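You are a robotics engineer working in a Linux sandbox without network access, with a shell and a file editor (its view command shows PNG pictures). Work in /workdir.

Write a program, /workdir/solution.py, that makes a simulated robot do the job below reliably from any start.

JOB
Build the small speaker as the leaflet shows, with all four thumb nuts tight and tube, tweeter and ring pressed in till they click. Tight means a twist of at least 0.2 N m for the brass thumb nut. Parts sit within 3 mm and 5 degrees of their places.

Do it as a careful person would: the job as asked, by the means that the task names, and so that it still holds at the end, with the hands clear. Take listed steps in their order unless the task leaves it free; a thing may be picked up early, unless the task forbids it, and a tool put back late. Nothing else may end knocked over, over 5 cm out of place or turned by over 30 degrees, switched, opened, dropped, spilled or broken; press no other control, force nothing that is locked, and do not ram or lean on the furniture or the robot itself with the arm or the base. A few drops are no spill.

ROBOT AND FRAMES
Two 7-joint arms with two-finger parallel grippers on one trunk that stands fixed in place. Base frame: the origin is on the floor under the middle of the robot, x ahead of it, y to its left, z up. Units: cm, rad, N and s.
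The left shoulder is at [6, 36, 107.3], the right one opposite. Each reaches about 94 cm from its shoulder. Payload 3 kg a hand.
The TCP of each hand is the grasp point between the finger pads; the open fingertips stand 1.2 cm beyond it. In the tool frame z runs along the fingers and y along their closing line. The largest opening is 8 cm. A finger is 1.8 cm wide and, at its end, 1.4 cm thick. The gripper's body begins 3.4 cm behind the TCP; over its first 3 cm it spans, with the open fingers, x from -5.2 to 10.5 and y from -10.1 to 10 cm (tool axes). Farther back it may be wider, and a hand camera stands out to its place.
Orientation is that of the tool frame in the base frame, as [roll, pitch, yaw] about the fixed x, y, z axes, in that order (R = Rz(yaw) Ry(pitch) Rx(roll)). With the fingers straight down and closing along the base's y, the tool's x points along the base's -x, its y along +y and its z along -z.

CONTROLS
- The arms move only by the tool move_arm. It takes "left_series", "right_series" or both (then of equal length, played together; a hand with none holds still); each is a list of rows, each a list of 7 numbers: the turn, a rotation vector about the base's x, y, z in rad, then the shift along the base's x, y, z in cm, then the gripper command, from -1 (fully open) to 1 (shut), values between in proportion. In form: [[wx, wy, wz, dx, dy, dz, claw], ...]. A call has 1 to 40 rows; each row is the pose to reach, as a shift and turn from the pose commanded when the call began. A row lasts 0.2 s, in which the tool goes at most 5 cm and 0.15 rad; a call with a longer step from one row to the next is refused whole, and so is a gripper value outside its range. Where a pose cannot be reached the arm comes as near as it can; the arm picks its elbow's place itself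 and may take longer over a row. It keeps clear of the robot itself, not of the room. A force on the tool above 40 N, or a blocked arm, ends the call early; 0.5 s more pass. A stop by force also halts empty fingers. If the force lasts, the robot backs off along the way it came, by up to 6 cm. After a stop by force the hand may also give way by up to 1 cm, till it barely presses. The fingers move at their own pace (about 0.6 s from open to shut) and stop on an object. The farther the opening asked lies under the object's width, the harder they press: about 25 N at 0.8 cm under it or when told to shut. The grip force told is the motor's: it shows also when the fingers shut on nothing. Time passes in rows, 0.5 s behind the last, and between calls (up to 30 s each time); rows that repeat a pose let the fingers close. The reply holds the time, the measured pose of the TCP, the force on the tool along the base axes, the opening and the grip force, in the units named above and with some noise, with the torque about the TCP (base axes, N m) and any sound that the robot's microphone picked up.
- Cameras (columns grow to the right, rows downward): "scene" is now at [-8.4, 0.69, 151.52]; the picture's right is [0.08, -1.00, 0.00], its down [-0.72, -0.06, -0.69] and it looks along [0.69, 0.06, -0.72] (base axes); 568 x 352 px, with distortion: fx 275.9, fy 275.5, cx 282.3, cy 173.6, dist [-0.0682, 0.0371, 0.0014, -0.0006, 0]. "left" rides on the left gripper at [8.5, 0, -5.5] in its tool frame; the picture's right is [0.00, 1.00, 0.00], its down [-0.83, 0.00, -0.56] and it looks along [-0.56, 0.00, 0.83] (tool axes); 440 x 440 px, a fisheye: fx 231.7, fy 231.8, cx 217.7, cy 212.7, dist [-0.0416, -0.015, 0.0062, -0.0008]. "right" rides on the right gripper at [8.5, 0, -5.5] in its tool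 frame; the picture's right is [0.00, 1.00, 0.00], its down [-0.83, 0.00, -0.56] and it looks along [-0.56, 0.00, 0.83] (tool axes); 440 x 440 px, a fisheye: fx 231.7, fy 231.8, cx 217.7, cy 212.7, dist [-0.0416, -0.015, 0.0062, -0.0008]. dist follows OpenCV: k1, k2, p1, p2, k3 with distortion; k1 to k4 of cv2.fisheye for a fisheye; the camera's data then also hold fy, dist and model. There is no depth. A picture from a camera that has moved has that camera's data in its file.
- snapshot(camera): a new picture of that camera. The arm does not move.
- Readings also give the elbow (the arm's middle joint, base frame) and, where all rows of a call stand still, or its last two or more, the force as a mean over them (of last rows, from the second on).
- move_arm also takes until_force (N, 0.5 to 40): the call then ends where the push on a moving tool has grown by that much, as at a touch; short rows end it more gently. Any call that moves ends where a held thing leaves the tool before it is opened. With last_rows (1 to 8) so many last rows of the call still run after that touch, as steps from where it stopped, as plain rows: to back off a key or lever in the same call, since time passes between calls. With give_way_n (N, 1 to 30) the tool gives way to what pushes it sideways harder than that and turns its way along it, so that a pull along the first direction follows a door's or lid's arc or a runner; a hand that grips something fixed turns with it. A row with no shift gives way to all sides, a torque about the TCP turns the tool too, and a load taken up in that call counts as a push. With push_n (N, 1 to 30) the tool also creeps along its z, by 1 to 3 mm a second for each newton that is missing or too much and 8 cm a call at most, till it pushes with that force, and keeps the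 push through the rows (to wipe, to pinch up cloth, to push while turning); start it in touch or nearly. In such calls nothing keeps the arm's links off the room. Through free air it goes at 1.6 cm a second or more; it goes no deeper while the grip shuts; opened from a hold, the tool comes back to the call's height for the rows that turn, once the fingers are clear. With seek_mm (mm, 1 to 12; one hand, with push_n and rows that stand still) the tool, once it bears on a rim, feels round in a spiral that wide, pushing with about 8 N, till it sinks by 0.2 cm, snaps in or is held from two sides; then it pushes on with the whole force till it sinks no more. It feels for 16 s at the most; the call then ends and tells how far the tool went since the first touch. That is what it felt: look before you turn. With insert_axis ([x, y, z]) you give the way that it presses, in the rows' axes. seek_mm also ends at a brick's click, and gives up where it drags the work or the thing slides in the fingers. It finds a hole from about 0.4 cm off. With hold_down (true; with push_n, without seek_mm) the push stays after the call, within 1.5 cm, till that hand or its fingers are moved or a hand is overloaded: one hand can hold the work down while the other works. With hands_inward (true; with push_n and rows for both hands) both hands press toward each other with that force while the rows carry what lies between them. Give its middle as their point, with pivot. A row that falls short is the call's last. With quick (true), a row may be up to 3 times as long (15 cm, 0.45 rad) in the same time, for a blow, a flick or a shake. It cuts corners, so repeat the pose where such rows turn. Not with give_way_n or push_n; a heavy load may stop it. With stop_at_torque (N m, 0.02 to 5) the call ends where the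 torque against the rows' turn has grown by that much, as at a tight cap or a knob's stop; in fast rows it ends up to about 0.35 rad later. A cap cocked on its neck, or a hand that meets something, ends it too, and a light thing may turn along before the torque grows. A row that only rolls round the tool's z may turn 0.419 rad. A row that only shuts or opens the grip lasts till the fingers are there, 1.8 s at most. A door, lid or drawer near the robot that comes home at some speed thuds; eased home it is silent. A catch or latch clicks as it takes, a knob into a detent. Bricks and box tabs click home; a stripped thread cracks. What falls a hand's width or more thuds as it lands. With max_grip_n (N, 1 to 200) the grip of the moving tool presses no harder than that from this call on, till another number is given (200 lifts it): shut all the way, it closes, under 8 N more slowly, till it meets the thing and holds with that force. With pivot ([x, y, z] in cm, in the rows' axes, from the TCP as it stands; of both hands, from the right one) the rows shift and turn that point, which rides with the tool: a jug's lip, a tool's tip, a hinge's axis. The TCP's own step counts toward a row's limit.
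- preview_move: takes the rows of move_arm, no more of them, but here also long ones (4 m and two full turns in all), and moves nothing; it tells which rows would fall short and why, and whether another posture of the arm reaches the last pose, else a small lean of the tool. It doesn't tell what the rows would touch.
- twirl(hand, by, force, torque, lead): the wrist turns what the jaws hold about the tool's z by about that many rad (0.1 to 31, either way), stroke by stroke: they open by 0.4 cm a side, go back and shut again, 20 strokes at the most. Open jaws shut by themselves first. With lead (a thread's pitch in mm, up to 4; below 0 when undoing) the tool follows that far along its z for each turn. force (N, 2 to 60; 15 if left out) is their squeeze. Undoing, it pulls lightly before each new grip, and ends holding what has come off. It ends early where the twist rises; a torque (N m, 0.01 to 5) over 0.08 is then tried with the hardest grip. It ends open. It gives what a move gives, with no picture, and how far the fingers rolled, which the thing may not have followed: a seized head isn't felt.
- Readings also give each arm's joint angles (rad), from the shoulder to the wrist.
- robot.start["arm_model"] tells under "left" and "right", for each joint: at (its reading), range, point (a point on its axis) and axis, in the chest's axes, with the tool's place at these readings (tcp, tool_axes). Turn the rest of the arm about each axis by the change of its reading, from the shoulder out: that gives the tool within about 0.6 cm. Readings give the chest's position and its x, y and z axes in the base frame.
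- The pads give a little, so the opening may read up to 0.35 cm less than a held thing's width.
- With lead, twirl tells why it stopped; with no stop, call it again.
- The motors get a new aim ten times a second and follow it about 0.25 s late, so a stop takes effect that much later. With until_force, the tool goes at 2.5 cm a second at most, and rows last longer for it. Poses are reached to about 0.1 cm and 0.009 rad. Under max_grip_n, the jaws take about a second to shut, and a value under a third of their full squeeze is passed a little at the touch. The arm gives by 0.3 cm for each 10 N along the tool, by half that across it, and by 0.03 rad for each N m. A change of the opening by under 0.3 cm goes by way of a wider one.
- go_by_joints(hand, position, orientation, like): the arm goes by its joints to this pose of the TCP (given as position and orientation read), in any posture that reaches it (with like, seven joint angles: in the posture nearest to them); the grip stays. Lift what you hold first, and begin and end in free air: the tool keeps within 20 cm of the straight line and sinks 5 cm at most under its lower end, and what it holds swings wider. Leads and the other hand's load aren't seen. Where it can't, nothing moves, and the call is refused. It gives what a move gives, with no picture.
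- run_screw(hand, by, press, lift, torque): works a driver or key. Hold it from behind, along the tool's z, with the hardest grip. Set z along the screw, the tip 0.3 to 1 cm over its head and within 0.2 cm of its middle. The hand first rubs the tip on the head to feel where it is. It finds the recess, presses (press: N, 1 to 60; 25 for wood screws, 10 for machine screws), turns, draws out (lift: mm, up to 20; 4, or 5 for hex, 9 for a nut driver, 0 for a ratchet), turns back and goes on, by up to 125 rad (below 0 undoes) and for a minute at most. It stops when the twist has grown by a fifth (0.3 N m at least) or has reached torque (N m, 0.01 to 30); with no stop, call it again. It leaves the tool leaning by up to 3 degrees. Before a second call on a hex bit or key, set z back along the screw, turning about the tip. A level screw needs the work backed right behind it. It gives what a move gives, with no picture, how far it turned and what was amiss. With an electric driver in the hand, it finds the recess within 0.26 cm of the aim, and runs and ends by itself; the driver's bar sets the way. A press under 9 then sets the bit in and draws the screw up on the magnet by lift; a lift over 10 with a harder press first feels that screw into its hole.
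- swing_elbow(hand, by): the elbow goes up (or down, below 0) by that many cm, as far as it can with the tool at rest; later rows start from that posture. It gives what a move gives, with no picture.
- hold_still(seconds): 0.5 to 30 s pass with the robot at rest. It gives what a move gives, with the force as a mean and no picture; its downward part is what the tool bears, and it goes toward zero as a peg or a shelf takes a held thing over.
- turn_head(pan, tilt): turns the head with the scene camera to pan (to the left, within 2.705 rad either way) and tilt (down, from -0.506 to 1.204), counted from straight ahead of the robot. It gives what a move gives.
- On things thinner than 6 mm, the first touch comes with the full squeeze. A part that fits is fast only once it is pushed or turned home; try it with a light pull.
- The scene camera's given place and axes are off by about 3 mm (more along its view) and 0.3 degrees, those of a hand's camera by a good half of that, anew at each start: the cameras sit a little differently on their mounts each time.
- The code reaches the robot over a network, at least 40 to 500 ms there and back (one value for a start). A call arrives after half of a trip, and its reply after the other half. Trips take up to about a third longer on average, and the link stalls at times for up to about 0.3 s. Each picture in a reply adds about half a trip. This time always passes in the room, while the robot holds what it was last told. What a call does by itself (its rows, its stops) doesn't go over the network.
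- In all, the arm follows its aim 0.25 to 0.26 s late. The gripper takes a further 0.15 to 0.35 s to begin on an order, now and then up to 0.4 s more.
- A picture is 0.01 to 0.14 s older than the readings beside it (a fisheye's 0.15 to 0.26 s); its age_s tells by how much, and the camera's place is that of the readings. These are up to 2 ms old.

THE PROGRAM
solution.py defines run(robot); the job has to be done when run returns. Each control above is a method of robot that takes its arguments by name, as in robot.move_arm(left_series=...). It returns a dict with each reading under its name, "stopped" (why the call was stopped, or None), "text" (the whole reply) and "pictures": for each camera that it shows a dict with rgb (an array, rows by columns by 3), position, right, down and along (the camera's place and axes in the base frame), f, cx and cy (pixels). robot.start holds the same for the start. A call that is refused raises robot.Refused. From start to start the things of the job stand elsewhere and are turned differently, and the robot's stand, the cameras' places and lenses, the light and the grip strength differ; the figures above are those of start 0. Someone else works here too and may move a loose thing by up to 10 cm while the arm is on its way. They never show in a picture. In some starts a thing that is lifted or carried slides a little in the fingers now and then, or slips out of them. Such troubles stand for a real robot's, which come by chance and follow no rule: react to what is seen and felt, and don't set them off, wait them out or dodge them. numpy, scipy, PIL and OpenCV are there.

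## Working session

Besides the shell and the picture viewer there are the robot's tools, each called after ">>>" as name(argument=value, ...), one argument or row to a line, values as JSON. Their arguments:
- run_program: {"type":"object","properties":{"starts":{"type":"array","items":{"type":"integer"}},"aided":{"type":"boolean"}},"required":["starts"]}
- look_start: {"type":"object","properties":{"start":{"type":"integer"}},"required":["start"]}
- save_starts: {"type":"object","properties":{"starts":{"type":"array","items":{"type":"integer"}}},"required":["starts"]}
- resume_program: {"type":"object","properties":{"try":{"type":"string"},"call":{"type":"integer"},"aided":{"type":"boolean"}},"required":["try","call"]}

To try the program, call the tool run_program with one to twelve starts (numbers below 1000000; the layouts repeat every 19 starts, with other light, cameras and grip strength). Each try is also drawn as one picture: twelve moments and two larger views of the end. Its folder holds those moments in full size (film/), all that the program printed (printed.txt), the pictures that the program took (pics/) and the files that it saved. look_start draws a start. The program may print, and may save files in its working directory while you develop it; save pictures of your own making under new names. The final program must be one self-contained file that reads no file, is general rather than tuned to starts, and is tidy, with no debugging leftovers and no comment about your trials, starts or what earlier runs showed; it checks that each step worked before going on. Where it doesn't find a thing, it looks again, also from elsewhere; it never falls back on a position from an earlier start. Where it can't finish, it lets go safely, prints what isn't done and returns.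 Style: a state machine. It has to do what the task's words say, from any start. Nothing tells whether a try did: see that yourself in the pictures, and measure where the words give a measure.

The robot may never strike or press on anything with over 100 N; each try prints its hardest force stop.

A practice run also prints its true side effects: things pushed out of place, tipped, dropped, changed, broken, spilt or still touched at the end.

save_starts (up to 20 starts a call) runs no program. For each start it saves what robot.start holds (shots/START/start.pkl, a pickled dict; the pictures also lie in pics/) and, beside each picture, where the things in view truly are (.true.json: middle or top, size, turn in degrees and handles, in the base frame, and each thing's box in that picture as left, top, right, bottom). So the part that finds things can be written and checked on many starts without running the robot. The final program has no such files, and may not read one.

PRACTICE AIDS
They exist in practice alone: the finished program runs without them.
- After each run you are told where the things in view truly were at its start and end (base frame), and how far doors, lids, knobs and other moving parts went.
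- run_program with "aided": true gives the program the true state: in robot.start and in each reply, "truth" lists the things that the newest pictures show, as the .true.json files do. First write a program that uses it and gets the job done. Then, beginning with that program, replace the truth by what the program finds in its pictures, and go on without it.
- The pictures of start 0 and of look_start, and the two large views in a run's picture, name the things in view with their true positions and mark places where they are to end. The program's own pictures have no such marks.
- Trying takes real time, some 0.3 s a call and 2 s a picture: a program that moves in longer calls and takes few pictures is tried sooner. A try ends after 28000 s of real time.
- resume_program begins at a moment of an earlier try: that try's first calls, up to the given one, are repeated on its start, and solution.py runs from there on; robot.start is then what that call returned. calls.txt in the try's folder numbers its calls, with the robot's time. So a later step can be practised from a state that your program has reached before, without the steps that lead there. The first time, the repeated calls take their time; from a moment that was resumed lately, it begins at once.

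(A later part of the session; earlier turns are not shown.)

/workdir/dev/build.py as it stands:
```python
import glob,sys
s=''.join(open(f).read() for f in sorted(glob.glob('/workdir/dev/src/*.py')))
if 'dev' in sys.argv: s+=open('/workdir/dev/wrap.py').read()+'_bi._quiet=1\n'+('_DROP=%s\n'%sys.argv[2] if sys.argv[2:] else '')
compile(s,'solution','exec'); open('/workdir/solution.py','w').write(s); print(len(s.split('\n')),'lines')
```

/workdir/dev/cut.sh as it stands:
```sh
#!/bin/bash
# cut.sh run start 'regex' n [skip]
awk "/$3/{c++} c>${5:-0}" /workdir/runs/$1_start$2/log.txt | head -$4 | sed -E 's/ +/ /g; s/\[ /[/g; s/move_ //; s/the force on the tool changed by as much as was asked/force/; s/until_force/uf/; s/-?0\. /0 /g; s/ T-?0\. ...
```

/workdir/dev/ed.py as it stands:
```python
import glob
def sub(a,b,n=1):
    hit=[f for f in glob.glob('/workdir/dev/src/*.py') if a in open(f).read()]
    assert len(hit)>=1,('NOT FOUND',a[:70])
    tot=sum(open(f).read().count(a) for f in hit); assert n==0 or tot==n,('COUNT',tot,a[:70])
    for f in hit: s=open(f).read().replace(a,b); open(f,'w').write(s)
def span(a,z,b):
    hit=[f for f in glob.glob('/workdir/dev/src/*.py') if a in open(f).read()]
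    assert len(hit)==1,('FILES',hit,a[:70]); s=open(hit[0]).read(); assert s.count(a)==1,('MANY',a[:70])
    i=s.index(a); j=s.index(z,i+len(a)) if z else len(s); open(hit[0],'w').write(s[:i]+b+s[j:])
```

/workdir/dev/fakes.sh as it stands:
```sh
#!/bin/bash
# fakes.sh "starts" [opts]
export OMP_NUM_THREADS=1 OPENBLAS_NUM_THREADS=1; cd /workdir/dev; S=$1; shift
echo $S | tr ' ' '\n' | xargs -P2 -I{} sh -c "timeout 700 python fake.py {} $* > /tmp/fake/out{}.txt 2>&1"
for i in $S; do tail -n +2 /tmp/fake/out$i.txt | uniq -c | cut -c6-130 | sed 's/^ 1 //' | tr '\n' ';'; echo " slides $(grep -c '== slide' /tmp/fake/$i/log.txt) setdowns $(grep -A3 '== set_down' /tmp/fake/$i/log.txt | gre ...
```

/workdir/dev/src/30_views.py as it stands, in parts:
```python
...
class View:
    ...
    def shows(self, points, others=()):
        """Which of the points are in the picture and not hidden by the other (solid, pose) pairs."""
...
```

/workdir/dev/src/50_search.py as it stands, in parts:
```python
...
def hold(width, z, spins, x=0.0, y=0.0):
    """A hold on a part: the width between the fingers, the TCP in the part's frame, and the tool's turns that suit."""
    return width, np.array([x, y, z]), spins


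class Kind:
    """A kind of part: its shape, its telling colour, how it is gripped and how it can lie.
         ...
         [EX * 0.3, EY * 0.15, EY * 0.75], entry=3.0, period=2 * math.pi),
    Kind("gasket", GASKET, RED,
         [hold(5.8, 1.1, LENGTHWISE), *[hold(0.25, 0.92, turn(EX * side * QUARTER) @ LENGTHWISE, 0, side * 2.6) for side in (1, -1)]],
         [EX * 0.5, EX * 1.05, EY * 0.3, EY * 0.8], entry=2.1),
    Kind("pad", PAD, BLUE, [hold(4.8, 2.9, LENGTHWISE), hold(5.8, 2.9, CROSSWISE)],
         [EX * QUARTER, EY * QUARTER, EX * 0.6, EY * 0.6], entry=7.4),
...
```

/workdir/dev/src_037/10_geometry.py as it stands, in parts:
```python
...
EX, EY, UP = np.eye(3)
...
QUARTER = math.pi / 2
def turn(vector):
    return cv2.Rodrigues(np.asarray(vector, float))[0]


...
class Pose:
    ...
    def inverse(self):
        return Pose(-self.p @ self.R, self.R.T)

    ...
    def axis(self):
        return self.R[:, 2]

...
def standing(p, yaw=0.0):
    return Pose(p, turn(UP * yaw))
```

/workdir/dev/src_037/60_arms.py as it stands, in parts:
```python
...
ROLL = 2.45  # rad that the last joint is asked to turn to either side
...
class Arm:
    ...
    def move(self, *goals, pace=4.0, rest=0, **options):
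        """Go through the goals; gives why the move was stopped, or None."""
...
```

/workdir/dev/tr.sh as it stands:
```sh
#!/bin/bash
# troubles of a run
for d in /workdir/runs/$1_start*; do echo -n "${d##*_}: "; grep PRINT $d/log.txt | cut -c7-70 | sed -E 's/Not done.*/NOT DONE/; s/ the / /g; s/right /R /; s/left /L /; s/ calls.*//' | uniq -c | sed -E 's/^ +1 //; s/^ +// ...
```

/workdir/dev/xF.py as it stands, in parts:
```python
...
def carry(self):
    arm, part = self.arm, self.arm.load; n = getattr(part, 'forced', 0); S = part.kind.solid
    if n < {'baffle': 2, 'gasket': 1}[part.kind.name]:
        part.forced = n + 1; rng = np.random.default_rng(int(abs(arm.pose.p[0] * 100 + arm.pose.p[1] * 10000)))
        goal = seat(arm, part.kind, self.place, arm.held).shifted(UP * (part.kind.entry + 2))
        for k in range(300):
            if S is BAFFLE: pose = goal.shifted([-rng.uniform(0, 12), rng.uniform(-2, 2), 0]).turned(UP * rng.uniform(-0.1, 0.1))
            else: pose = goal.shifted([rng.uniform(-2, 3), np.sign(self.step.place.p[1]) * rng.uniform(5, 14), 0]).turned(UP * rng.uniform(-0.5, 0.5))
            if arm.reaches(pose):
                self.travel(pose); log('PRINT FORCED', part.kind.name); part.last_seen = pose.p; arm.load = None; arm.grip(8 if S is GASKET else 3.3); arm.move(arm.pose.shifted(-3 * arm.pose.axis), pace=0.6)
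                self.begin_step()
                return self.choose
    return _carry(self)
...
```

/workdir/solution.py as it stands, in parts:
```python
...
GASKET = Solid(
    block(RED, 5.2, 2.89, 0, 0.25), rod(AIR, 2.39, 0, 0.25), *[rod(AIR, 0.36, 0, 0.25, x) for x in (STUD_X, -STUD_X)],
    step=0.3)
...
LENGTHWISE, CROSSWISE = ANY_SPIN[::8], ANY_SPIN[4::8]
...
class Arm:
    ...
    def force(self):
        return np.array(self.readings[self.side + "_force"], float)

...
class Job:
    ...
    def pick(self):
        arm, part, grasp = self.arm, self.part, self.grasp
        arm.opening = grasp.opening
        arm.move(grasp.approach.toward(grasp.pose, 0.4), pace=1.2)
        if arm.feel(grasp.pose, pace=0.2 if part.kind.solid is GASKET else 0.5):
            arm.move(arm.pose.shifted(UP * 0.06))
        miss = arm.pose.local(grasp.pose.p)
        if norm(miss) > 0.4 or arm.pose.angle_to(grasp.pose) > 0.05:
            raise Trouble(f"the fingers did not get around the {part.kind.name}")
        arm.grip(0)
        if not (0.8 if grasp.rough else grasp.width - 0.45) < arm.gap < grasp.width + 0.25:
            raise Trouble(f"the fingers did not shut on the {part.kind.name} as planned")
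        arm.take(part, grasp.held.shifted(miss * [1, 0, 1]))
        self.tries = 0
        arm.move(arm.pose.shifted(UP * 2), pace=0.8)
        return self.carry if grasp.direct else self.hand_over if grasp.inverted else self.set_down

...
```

```bash
cd /workdir; sed -i "s/{'baffle': 2, 'gasket': 1}/{'baffle': 0, 'gasket': 1}/; s/rng.uniform(5, 14)/rng.uniform(6, 11)/" dev/xF.py; python dev/build.py dev; cat dev/xF.py >> solution.py
```

```text
2299 lines
```

>>> run_program(
  starts=[413,414,415,412],
  aided=true,
)

```text
start 413: the program ran to its end; ended at 352 s after 177 calls; force stops 0; side effects: none; picture: runs/041_start413/film.png
truly, at the start (base frame, cm): open speaker cabinet middle [71.5, 2.3, 79.3], turned -90.0 degrees; crossover board middle [72.2, 44.9, 73.9], turned -55.0 degrees; speaker baffle middle [54.0, 2.3, 74.9], turned -90.0 degrees; damping pad middle [62.3, 25.5, 75.0], turned -47.0 degrees; fibre gasket middle [72.5, 34.8, 74.6], turned -90.0 degrees; small woofer middle [73.0, 23.8, 76.0], turned -87.0 degrees; damping pad middle [58.1, -40.6, 74.2], turned 10.0 degrees; fibre gasket middle [72.5, -30.2, 74.6], turned -90.0 degrees; small woofer middle [75.0, -19.0, 76.0], turned -65.0 degrees; brass thumb nut middle [45.6, 25.9, 74.1], turned 141.0 degrees; brass thumb nut middle [61.2, 39.5, 74.5], turned -41.0 degrees; brass thumb nut middle [56.6, -16.1, 74.5], turned 110.0 degrees; brass thumb nut middle [51.5, -37.9, 73.7], turned 34.0 degrees; dome tweeter middle [73.8, -38.2, 74.8], turned 151.0 degrees; waveguide ring middle [63.2, -28.7, 74.4], turned 3.0 degrees; bass tube middle [54.4, 44.8, 74.6], turned -9.0 degrees
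truly, at the end (base frame, cm): open speaker cabinet middle [71.5, 2.3, 79.3], turned -90.0 degrees; crossover board middle [72.2, 44.9, 73.9], turned -55.0 degrees; speaker baffle middle [71.6, 2.3, 82.2], turned -90.0 degrees; damping pad middle [62.3, 25.5, 75.0], turned -47.0 degrees; fibre gasket middle [71.6, 10.9, 82.8], turned -90.0 degrees; small woofer middle [73.0, 23.8, 76.0], turned -87.0 degrees; damping pad middle [58.1, -40.6, 74.2], turned 10.0 degrees; fibre gasket middle [71.5, -6.2, 82.8], turned -90.0 degrees; small woofer middle [75.0, -19.0, 76.0], turned -66.0 degrees; brass thumb nut middle [45.6, 25.9, 74.1], turned 141.0 degrees; brass thumb nut middle [61.2, 39.5, 74.5], turned -41.0 degrees; brass thumb nut middle [56.6, -16.1, 74.5], turned 110.0 degrees; brass thumb nut middle [51.5, -37.9, 73.7], turned 34.0 degrees; dome tweeter middle [73.8, -38.2, 74.8], turned 151.0 degrees; waveguide ring middle [63.2, -28.7, 74.4], turned 3.0 degrees; bass tube middle [54.4, 44.8, 74.6], turned -9.0 degrees
The speaker is built.

start 414: the program ran to its end; ended at 427 s after 234 calls; force stops 0; side effects: none; picture: runs/041_start414/film.png
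truly, at the start (base frame, cm): open speaker cabinet middle [81.5, 7.3, 79.3], turned -90.0 degrees; crossover board middle [59.7, 46.0, 74.6], turned 15.0 degrees; speaker baffle middle [64.0, 7.3, 74.9], turned -90.0 degrees; damping pad middle [72.9, 49.0, 74.2], turned 178.0 degrees; fibre gasket middle [82.5, 39.8, 74.6], turned -90.0 degrees; small woofer middle [83.0, 28.8, 76.0], turned -87.0 degrees; damping pad middle [70.0, -14.2, 75.0], turned -86.0 degrees; fibre gasket middle [82.5, -25.2, 74.6], turned -90.0 degrees; small woofer middle [83.0, -14.2, 76.0], turned -93.0 degrees; brass thumb nut middle [73.4, 39.1, 74.5], turned -162.0 degrees; brass thumb nut middle [65.6, 31.1, 74.5], turned 83.0 degrees; brass thumb nut middle [55.7, -18.3, 74.1], turned -38.0 degrees; brass thumb nut middle [67.1, -20.6, 74.5], turned -121.0 degrees; dome tweeter middle [65.5, -35.5, 74.8], turned 48.0 degrees; waveguide ring middle [70.2, -26.8, 74.4], turned 155.0 degrees; bass tube middle [70.7, 30.1, 76.0], turned 63.0 degrees
truly, at the end (base frame, cm): open speaker cabinet middle [76.6, 12.7, 79.3], turned -91.0 degrees; crossover board middle [59.7, 46.0, 74.6], turned 15.0 degrees; speaker baffle middle [76.5, 12.6, 82.2], turned -91.0 degrees; damping pad middle [72.9, 49.0, 74.2], turned 178.0 degrees; fibre gasket middle [76.7, 21.1, 82.8], turned -91.0 degrees; small woofer middle [60.4, 24.6, 76.0], turned -90.0 degrees; damping pad middle [70.0, -14.3, 75.0], turned -87.0 degrees; fibre gasket middle [76.3, 4.1, 82.8], turned -91.0 degrees; small woofer middle [82.6, -13.6, 76.0], turned -90.0 degrees; brass thumb nut middle [73.4, 39.1, 74.5], turned -162.0 degrees; brass thumb nut middle [65.6, 31.1, 74.5], turned 83.0 degrees; brass thumb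 nut middle [55.7, -18.3, 74.1], turned -38.0 degrees; brass thumb nut middle [67.1, -20.6, 74.5], turned -121.0 degrees; dome tweeter middle [65.5, -35.5, 74.8], turned 48.0 degrees; waveguide ring middle [70.2, -26.8, 74.4], turned 155.0 degrees; bass tube middle [70.7, 30.1, 76.0], turned 63.0 degrees
The speaker is built.

start 415: the program ran to its end; ended at 608 s after 314 calls; force stops 1, the hardest at 40 N; side effects: none; picture: runs/041_start415/film.png
truly, at the start (base frame, cm): open speaker cabinet middle [76.2, 5.5, 79.3], turned -91.0 degrees; crossover board middle [66.3, 41.5, 74.7], turned 156.0 degrees; speaker baffle middle [58.7, 5.7, 74.9], turned -91.0 degrees; damping pad middle [64.9, 27.1, 75.0], turned -95.0 degrees; fibre gasket middle [77.5, 38.0, 74.6], turned -91.0 degrees; small woofer middle [77.9, 27.0, 76.0], turned -88.0 degrees; damping pad middle [64.5, -15.9, 75.0], turned -87.0 degrees; fibre gasket middle [76.9, -27.0, 74.6], turned -91.0 degrees; small woofer middle [77.5, -16.0, 76.0], turned -94.0 degrees; brass thumb nut middle [87.0, 24.2, 74.5], turned 115.0 degrees; brass thumb nut middle [55.2, 33.9, 74.5], turned 39.0 degrees; brass thumb nut middle [59.4, -29.9, 74.5], turned 77.0 degrees; brass thumb nut middle [54.5, -26.2, 74.5], turned 146.0 degrees; dome tweeter middle [64.7, -24.8, 75.6], turned -179.0 degrees; waveguide ring middle [52.5, -33.1, 74.2], turned -111.0 degrees; bass tube middle [58.6, 41.6, 76.0], turned 135.0 degrees
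truly, at the end (base frame, cm): open speaker cabinet middle [76.5, -3.5, 79.3], turned -89.0 degrees; crossover board middle [66.3, 41.5, 74.7], turned 156.0 degrees; speaker baffle middle [76.6, -3.6, 82.2], turned -89.0 degrees; damping pad middle [64.9, 27.1, 75.0], turned -95.0 degrees; fibre gasket middle [76.4, 4.9, 82.8], turned -89.0 degrees; small woofer middle [57.3, 20.0, 76.0], turned -120.0 degrees; damping pad middle [64.5, -15.9, 75.0], turned -87.0 degrees; fibre gasket middle [76.7, -12.1, 82.8], turned 91.0 degrees; small woofer middle [60.0, -6.9, 76.0], turned -120.0 degrees; brass thumb nut middle [87.0, 24.2, 74.5], turned 115.0 degrees; brass thumb nut middle [55.2, 33.9, 74.5], turned 39.0 degrees; brass thumb nut middle [59.4, -29.9, 74.5], turned 77.0 degrees; brass thumb nut middle [54.5, -26.2, 74.5], turned 146.0 degrees; dome tweeter middle [64.7, -24.8, 75.6], turned -179.0 degrees; waveguide ring middle [52.5, -33.1, 74.2], turned -111.0 degrees; bass tube middle [58.6, 41.6, 76.0], turned 135.0 degrees
The speaker is built.

start 412: the program ran to its end; ended at 572 s after 281 calls; force stops 0; side effects: none; picture: runs/041_start412/film.png
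truly, at the start (base frame, cm): open speaker cabinet middle [76.5, 2.3, 79.3], turned -90.0 degrees; crossover board middle [60.3, 31.5, 74.7], turned -75.0 degrees; speaker baffle middle [59.0, 2.3, 74.9], turned -90.0 degrees; damping pad middle [62.8, 22.8, 75.0], turned 143.0 degrees; fibre gasket middle [77.5, 34.8, 74.6], turned -90.0 degrees; small woofer middle [81.1, 24.1, 76.0], turned 99.0 degrees; damping pad middle [53.9, -38.7, 74.7], turned 32.0 degrees; fibre gasket middle [77.5, -30.2, 74.6], turned -90.0 degrees; small woofer middle [78.0, -19.2, 76.0], turned -93.0 degrees; brass thumb nut middle [71.5, 28.0, 74.5], turned 2.0 degrees; brass thumb nut middle [62.1, 41.3, 74.0], turned 8.0 degrees; brass thumb nut middle [83.8, -38.9, 73.7], turned 0.0 degrees; brass thumb nut middle [88.9, -26.7, 74.2], turned 97.0 degrees; dome tweeter middle [65.5, -37.9, 75.1], turned -68.0 degrees; waveguide ring middle [65.5, -24.2, 74.4], turned -35.0 degrees; bass tube middle [54.2, 43.9, 75.2], turned 162.0 degrees
truly, at the end (base frame, cm): open speaker cabinet middle [71.4, 2.9, 79.3], turned -90.0 degrees; crossover board middle [60.3, 31.5, 74.7], turned -75.0 degrees; speaker baffle middle [71.3, 2.8, 82.2], turned -90.0 degrees; damping pad middle [62.8, 22.8, 75.0], turned 143.0 degrees; fibre gasket middle [71.3, 11.3, 82.8], turned -90.0 degrees; small woofer middle [55.9, 15.2, 76.0], turned 60.0 degrees; damping pad middle [53.9, -38.7, 74.7], turned 32.0 degrees; fibre gasket middle [71.3, -5.7, 82.8], turned 90.0 degrees; small woofer middle [60.7, -29.4, 76.6], turned 162.0 degrees; brass thumb nut middle [71.5, 28.0, 74.5], turned 2.0 degrees; brass thumb nut middle [62.1, 41.3, 74.0], turned 8.0 degrees; brass thumb nut middle [83.8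, -38.9, 73.7], turned 0.0 degrees; brass thumb nut middle [88.9, -26.7, 74.2], turned 97.0 degrees; dome tweeter middle [65.5, -37.9, 75.1], turned -68.0 degrees; waveguide ring middle [65.5, -24.3, 74.6], turned -35.0 degrees; bass tube middle [54.2, 43.9, 75.2], turned 162.0 degrees
The speaker is built.
```

```bash
cd /workdir; dev/tr.sh 041 | cut -c1-600; grep -c "open 2.0\|open 1.1" runs/041*/log.txt; grep -B6 -A4 "passed its limit" runs/041_start415/log.txt | sed -E 's/ +/ /g' | cut -c1-200; W=175 dev/cut.sh 041 412 'FORCED gasket' 400 | grep -E "sight|grasp|PRINT|load" | head -30
```

```text
start412: FORCED gasket;R gasket: fingers did not shut on woofer as planned;R gasket: woofer slipped out of fingers;R gasket: gasket is not where it was;FORCED gasket;The speaker is built.;t 572; slides 5 setdowns 2 nudges 0 seeks 1 
start413: FORCED gasket;R gasket: woofer cannot be gripped as it lies;R gasket: fingers did not get around gasket;L gasket: gasket slipped out of fingers;The speaker is built.;t 352; slides 0 setdowns 1 nudges 0 seeks 0 
start414: FORCED gasket;L gasket: gasket slipped out of fingers;The speaker is built.;t 427; slides 7 setdowns 2 nudges 0 seeks 0 thud 
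start415: FORCED gasket;2 R gasket: gasket is not where it was;2 R gasket: fingers did not shut on gasket as planned;FORCED gasket;L gasket: fingers did not shut on gasket as planned;The speaker is built.;t 608; slides 2 setdowns 5 nudges 0 seeks 0 
runs/041_start412/log.txt:6
runs/041_start413/log.txt:7
runs/041_start414/log.txt:0
runs/041_start415/log.txt:4
 sight True gasket [77.33 21.99 73.79] yaw180 tilt0.0 ERR [ 0.03 -0.01 0.02] tilt 180 dyaw -0
 follow cpu 0.1
 grasp left [77.33 21.99 74.89] lean,yaw -0.0 0.0 -0.0 open 7.6 direct True cost 0.12 gasket
== pick [left gasket] t558 cpu68
 289 t561 move_ l[3][-0. 0. -0. 0.02 0.64 -2.99 -0.9 ] -> [77.29 21.93 77.89] F[ 0. -0.2 -0.7] T-0.02 gap7.58/0 j7 0.38 sp5 
 290 t565 move_ l[15][ 0. -0. -0. 0. 0.01 -3. -0.9 ] until_force=4 -> [77.37 22.04 75.03] F[-0.6 0.7 3.2] T0.02 gap7.57/0 j7 0.38 sp5 
 291 t566 move_ l[1][0. 0. 0. 0. 0. 0. 1.] -> [77.38 21.99 75.03] F[ 0.5 -1.2 0.5] T-0.03 gap7.19/0 j7 0.38 sp5 STOP stopped in row 1 (left hand): the force on the tool passed its limit at 40 N (the r
PRINT left gasket: the fingers did not shut on the gasket as planned
== recover [left gasket] t566 cpu68
 292 t567 move_ l[1][ 0. 0. 0. 0. 0. 0. -1.] max_grip_n=200 -> [77.37 22. 75.03] F[-0.6 0.2 0.9] T0.02 gap8.00/0 j7 0.38 sp5 stops so far: 1, the hardest at 40 N
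 293 t568 move_ l[3][ 0. 0. 0. -0.01 0.01 3. -1. ] -> [77.32 22.04 78.09] F[0.2 0.3 0.3] T-0.03 gap8.00/0 j7 0.38 sp5 stops so far: 1, the hardest at 40 N
PRINT FORCED gasket
 grasp right [77.36 -16.57 78.54] lean,yaw 0.72 -0.04 -0.04 open 1.1 direct False cost 8.12 gasket SHIFT [0 0 0.] BLOCK ['woofer']
 grasp right [77.96 -19.53 78.25] lean,yaw 0.23 -0.02 -0.05 open 7.6 direct False cost 6.52 woofer
 sight True woofer [77.95 -19.25 73.92] yaw177 tilt0.3 ERR [-0.04 -0.05 0.13] tilt 0 dyaw -0
 grasp right [77.97 -19.39 78.51] lean,yaw 0.16 -0.0 -0.06 open 7.6 direct False cost 5.34 woofer
PRINT right gasket: the fingers did not shut on the woofer as planned
 grasp right [77.36 -16.57 78.54] lean,yaw 0.72 -0.04 -0.04 open 1.1 direct False cost 8.12 gasket SHIFT [0 0 0.] BLOCK ['woofer']
 grasp right [77.97 -19.39 78.51] lean,yaw 0.16 -0.0 3.09 open 7.6 direct False cost 5.74 woofer
 sight True woofer [77.97 -19.1 73.91] yaw-3 tilt2.3 ERR [-0.02 0.01 0.12] tilt 0 dyaw 0
 grasp right [77.98 -19.41 78.49] lean,yaw 0.2 -0.01 3.09 open 7.6 direct False cost 5.56 woofer
PRINT right gasket: the woofer slipped out of the fingers
 grasp right [77.36 -16.57 78.54] lean,yaw 0.72 -0.04 -0.04 open 2.0 direct False cost 3.92 gasket
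 sight False 
PRINT right gasket: the gasket is not where it was
 grasp right [77.05 -14.87 79.5 ] lean,yaw 0.45 -0.03 -0.02 open 1.1 direct False cost 7.81 gasket SHIFT [0 0 0.] BLOCK ['woofer']
 grasp right [77.88 -17.57 77. ] lean,yaw -0.19 -0.03 1.48 open 4.8 direct False cost 9.86 woofer SHIFT [-4.49 1.52 0 ] BLOCK []
 grasp right [77.05 -14.87 79.5 ] lean,yaw 0.45 -0.03 -0.02 open 1.1 direct False cost 7.81 gasket SHIFT [0 0 0.] BLOCK ['woofer']
 grasp right [77.88 -17.57 77. ] lean,yaw -0.19 -0.03 1.48 open 5.8 direct False cost 8.80 woofer
 sight True woofer [77.94 -18.65 75.88] yaw176 tilt76.0 ERR [-0.02 -0.11 0.11] tilt 76 dyaw 0
 grasp right [78.01 -17.56 76.91] lean,yaw -0.15 0.0 1.51 open 5.8 direct False cost 8.34 woofer
 load woofer [77.79 -18.64 77.86] yaw176 tilt76.4 ERR [0.03 0 0.08] tilt 76 dyaw 0 held [0.83 0 1.04] [-0.92 0 -0.38]
 grasp right [77.05 -14.87 79.5 ] lean,yaw 0.45 -0.03 -0.02 open 2.0 direct False cost 3.86 gasket
 sight True gasket [77.08 -15.21 73.82] yaw-1 tilt0.0 ERR [-0.02 -0.11 0.05] tilt 180 dyaw -0
 grasp right [77.08 -15.21 74.92] lean,yaw -0.0 0.0 -0.03 open 6.6 direct True cost 4.88 gasket SHIFT [1.06 6.49 0 ] BLOCK ['woofer']
 grasp right [77.08 -15.21 74.92] lean,yaw -0.0 0.0 -0.03 open 6.6 direct True cost 4.88 gasket SHIFT [1.06 6.49 0 ] BLOCK ['woofer']
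 grasp left [81.18 23.95 78.47] lean,yaw -0.01 0.13 0.15 open 7.6 direct False cost 3.41 woofer
 sight True woofer [81.1 24.05 73.83] yaw8 tilt0.0 ERR [0 -0.05 0.04] tilt 0 dyaw -1
 grasp left [81.2 24.07 78.42] lean,yaw -0.02 0.13 0.15 open 7.6 direct False cost 3.21 woofer
 load woofer [81.15 24.44 76.02] yaw9 tilt0.2 ERR [0.04 0.05 -0.07] tilt 0 dyaw -0 held [-0.6 0.04 4.64] [0.13 0 -0.99]
 grasp right [77.08 -15.21 74.92] lean,yaw -0.0 0.0 -0.03 open 6.6 direct True cost 1.88 gasket SHIFT [1.06 6.49 0 ] BLOCK []
```

```bash
cd /workdir/dev; cat > e.py <<'E'
from ed import *
sub("pace=0.2 if part.kind.solid is GASKET else 0.5):","pace=0.2 if part.kind.solid is GASKET else 0.5) or arm.force[2] > 2.2:")
E
python e.py; cd ..; python dev/build.py; python -m pyflakes solution.py 2>/dev/null | head; awk 'length>130' solution.py | wc -l; awk 'length>130' solution.py | cut -c1-150; sed -n 1,16p solution.py; grep -n "#" solution.py | grep -v "# -----" | cut -c1-170
```

```text
2210 lines
3
         [hold(5.8, 1.1, LENGTHWISE), *[hold(0.25, 0.92, turn(EX * side * QUARTER) @ LENGTHWISE, 0, side * 2.6) for side in (1, -1)]],
        holds = sorted(itertools.product((0, -0.6, 0.6, -1.2, 1.2), (0, -0.7, 0.7, -1.3, 1.3), np.arange(-0.6, 0.61, 0.1)), key=norm)
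        arm.move(*[axis @ standing([0, 0, 0], -a) @ axis.inverse() @ arm.pose for a in np.linspace(0, 2 * ROLL, 20)[1:]], push_n=4)
import contextlib
import itertools
import math

import cv2
import numpy as np

cv2.setNumThreads(1)

# ---------------------------------------------------------------- geometry

EX, EY, UP = np.eye(3)
DOWN = np.diag([-1.0, 1.0, -1.0])
QUARTER = math.pi / 2


300:# Mean and spread of each stuff's tones (see View.raw_tones).
466:EDGE_BIAS = 0.25  # pixels by which an edge seems to lie toward its bright side
687:        # Glare turns black to grey, so any two of the three signs will do.
806:# Turns after which a part looks nearly the same.
813:REACH = 71.2  # cm from the shoulder to the wrist, a little short of the stretched arm
814:BACK_BEND = 0.38  # rad that the wrist is asked to bend up from the forearm's line
815:GIVE = 0.05  # cm that the tool gives along its axis for each N
816:ROLL = 2.45  # rad that the last joint is asked to turn to either side
817:ELBOW_UP = [-0.1, -0.6, 0.0, 2.6, 0.0, 1.1, -0.1]  # joint angles of an arm at rest
1084:TABLE = np.array([24.0, 49.0])  # how far from the mat's middle parts are looked for
1257:PINCH = Pose(UP * 0.8)  # where the fingertips hold a part, in the tool frame
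1258:STRIPS = np.array([-10.2, 0, 0.7])  # the middle of the baffle's rest, in the mat's frame
1259:TALLEST = 5.6  # cm that a loose part stands above the mat
1260:ELBOW_ROOM = Solid(rod(WHITE, 5.5, 0, 2))  # kept free about a part that is to be taken next
1261:SLIDE_COST, MOVE_COST = 1.0, 3.0  # of sliding the cabinet, and of setting a part down on the way
1262:PASS_COST, SNATCH_COST = 7.0, 22.0  # of passing a part to the other hand, and of a rough grasp
1435:        hover = -0.1 if thin else 0.12  # of the fingertips over the ground
1454:                # Pitched far backward, the camera would meet the mat before the part stands upright.
1532:        # A pad follows a turn only while it slides, so a turn comes with a detour toward the cabinet's middle.
1574:                # A part that may fall back is laid so that the hand can then take it the other way round.
1593:SEATED, TIGHT = 0.12, 0.2  # N m at which a nut bears on the woofer, and at which it is tight
1595:PATIENCE = 10  # troubles borne on one step
1596:MEETING = (54, 0, 98)  # where the hands pass a part
1635:    # ---- moving and looking
1707:    # ---- states: getting to know the bench
1811:    # ---- states: taking a part
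1878:            part.pose = standing(self.place.p, seen.pose.yaw)  # so low, its pegs, studs or hole leave it no play
1979:    # ---- states: fitting a part
2173:    # ---- states: trouble and the end
```

```bash
cd /workdir/dev; cat > e.py <<'E'
from ed import *
sub("import contextlib\n",'''"""Builds the speaker as its leaflet shows.

Models of the parts are fitted to the cameras' pictures, a planner picks the grasps, and the state machine (Job)
takes, fits and checks one part after the other. Lengths are in cm, angles in rad.
"""
import contextlib
''')
sub("""    Kind("gasket", GASKET, RED,
         [hold(5.8, 1.1, LENGTHWISE), *[hold(0.25, 0.92, turn(EX * side * QUARTER) @ LENGTHWISE, 0, side * 2.6) for side in (1, -1)]],
""","""    Kind("gasket", GASKET, RED,
         [hold(5.8, 1.1, LENGTHWISE),
          *[hold(0.25, 0.92, turn(EX * edge * QUARTER) @ LENGTHWISE, y=edge * 2.6) for edge in (1, -1)]],
""")
sub("""        holds = sorted(itertools.product((0, -0.6, 0.6, -1.2, 1.2), (0, -0.7, 0.7, -1.3, 1.3), np.arange(-0.6, 0.61, 0.1)), key=norm)
""","""        holds = sorted(itertools.product((0, -0.6, 0.6, -1.2, 1.2), (0, -0.7, 0.7, -1.3, 1.3), np.arange(-0.6, 0.61, 0.1)),
                       key=norm)
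""")
sub("""        arm.move(*[axis @ standing([0, 0, 0], -a) @ axis.inverse() @ arm.pose for a in np.linspace(0, 2 * ROLL, 20)[1:]], push_n=4)
""","""        angles = np.linspace(0, -2 * ROLL, 20)[1:]
        arm.move(*[axis @ standing([0, 0, 0], angle) @ axis.inverse() @ arm.pose for angle in angles], push_n=4)
""")
E
python e.py; timeout 500 ./fakes.sh "5 16" move slip; cd ..; python dev/build.py; rm -rf dev/src_042; cp -r dev/src dev/src_042
```

```text
board: the board is not where it was; 2 left front nut: the nut slipped out of the fingers;The speaker is built.;t 1206 calls 629 pics 127 cpu 136 mem 257;5 warn [] loose []; slides 5 setdowns board board woofer nut nut nut tube 
left pad: the pad slipped out of the fingers;left gasket: the gasket slipped out of the fingers;left gasket: the woofer cannot be gripped as it lies;The speaker is built.;t 985 calls 510 pics 103 cpu 109 mem 255;16 warn [] loose []; slides 1 setdowns woofer nut 
2218 lines
```

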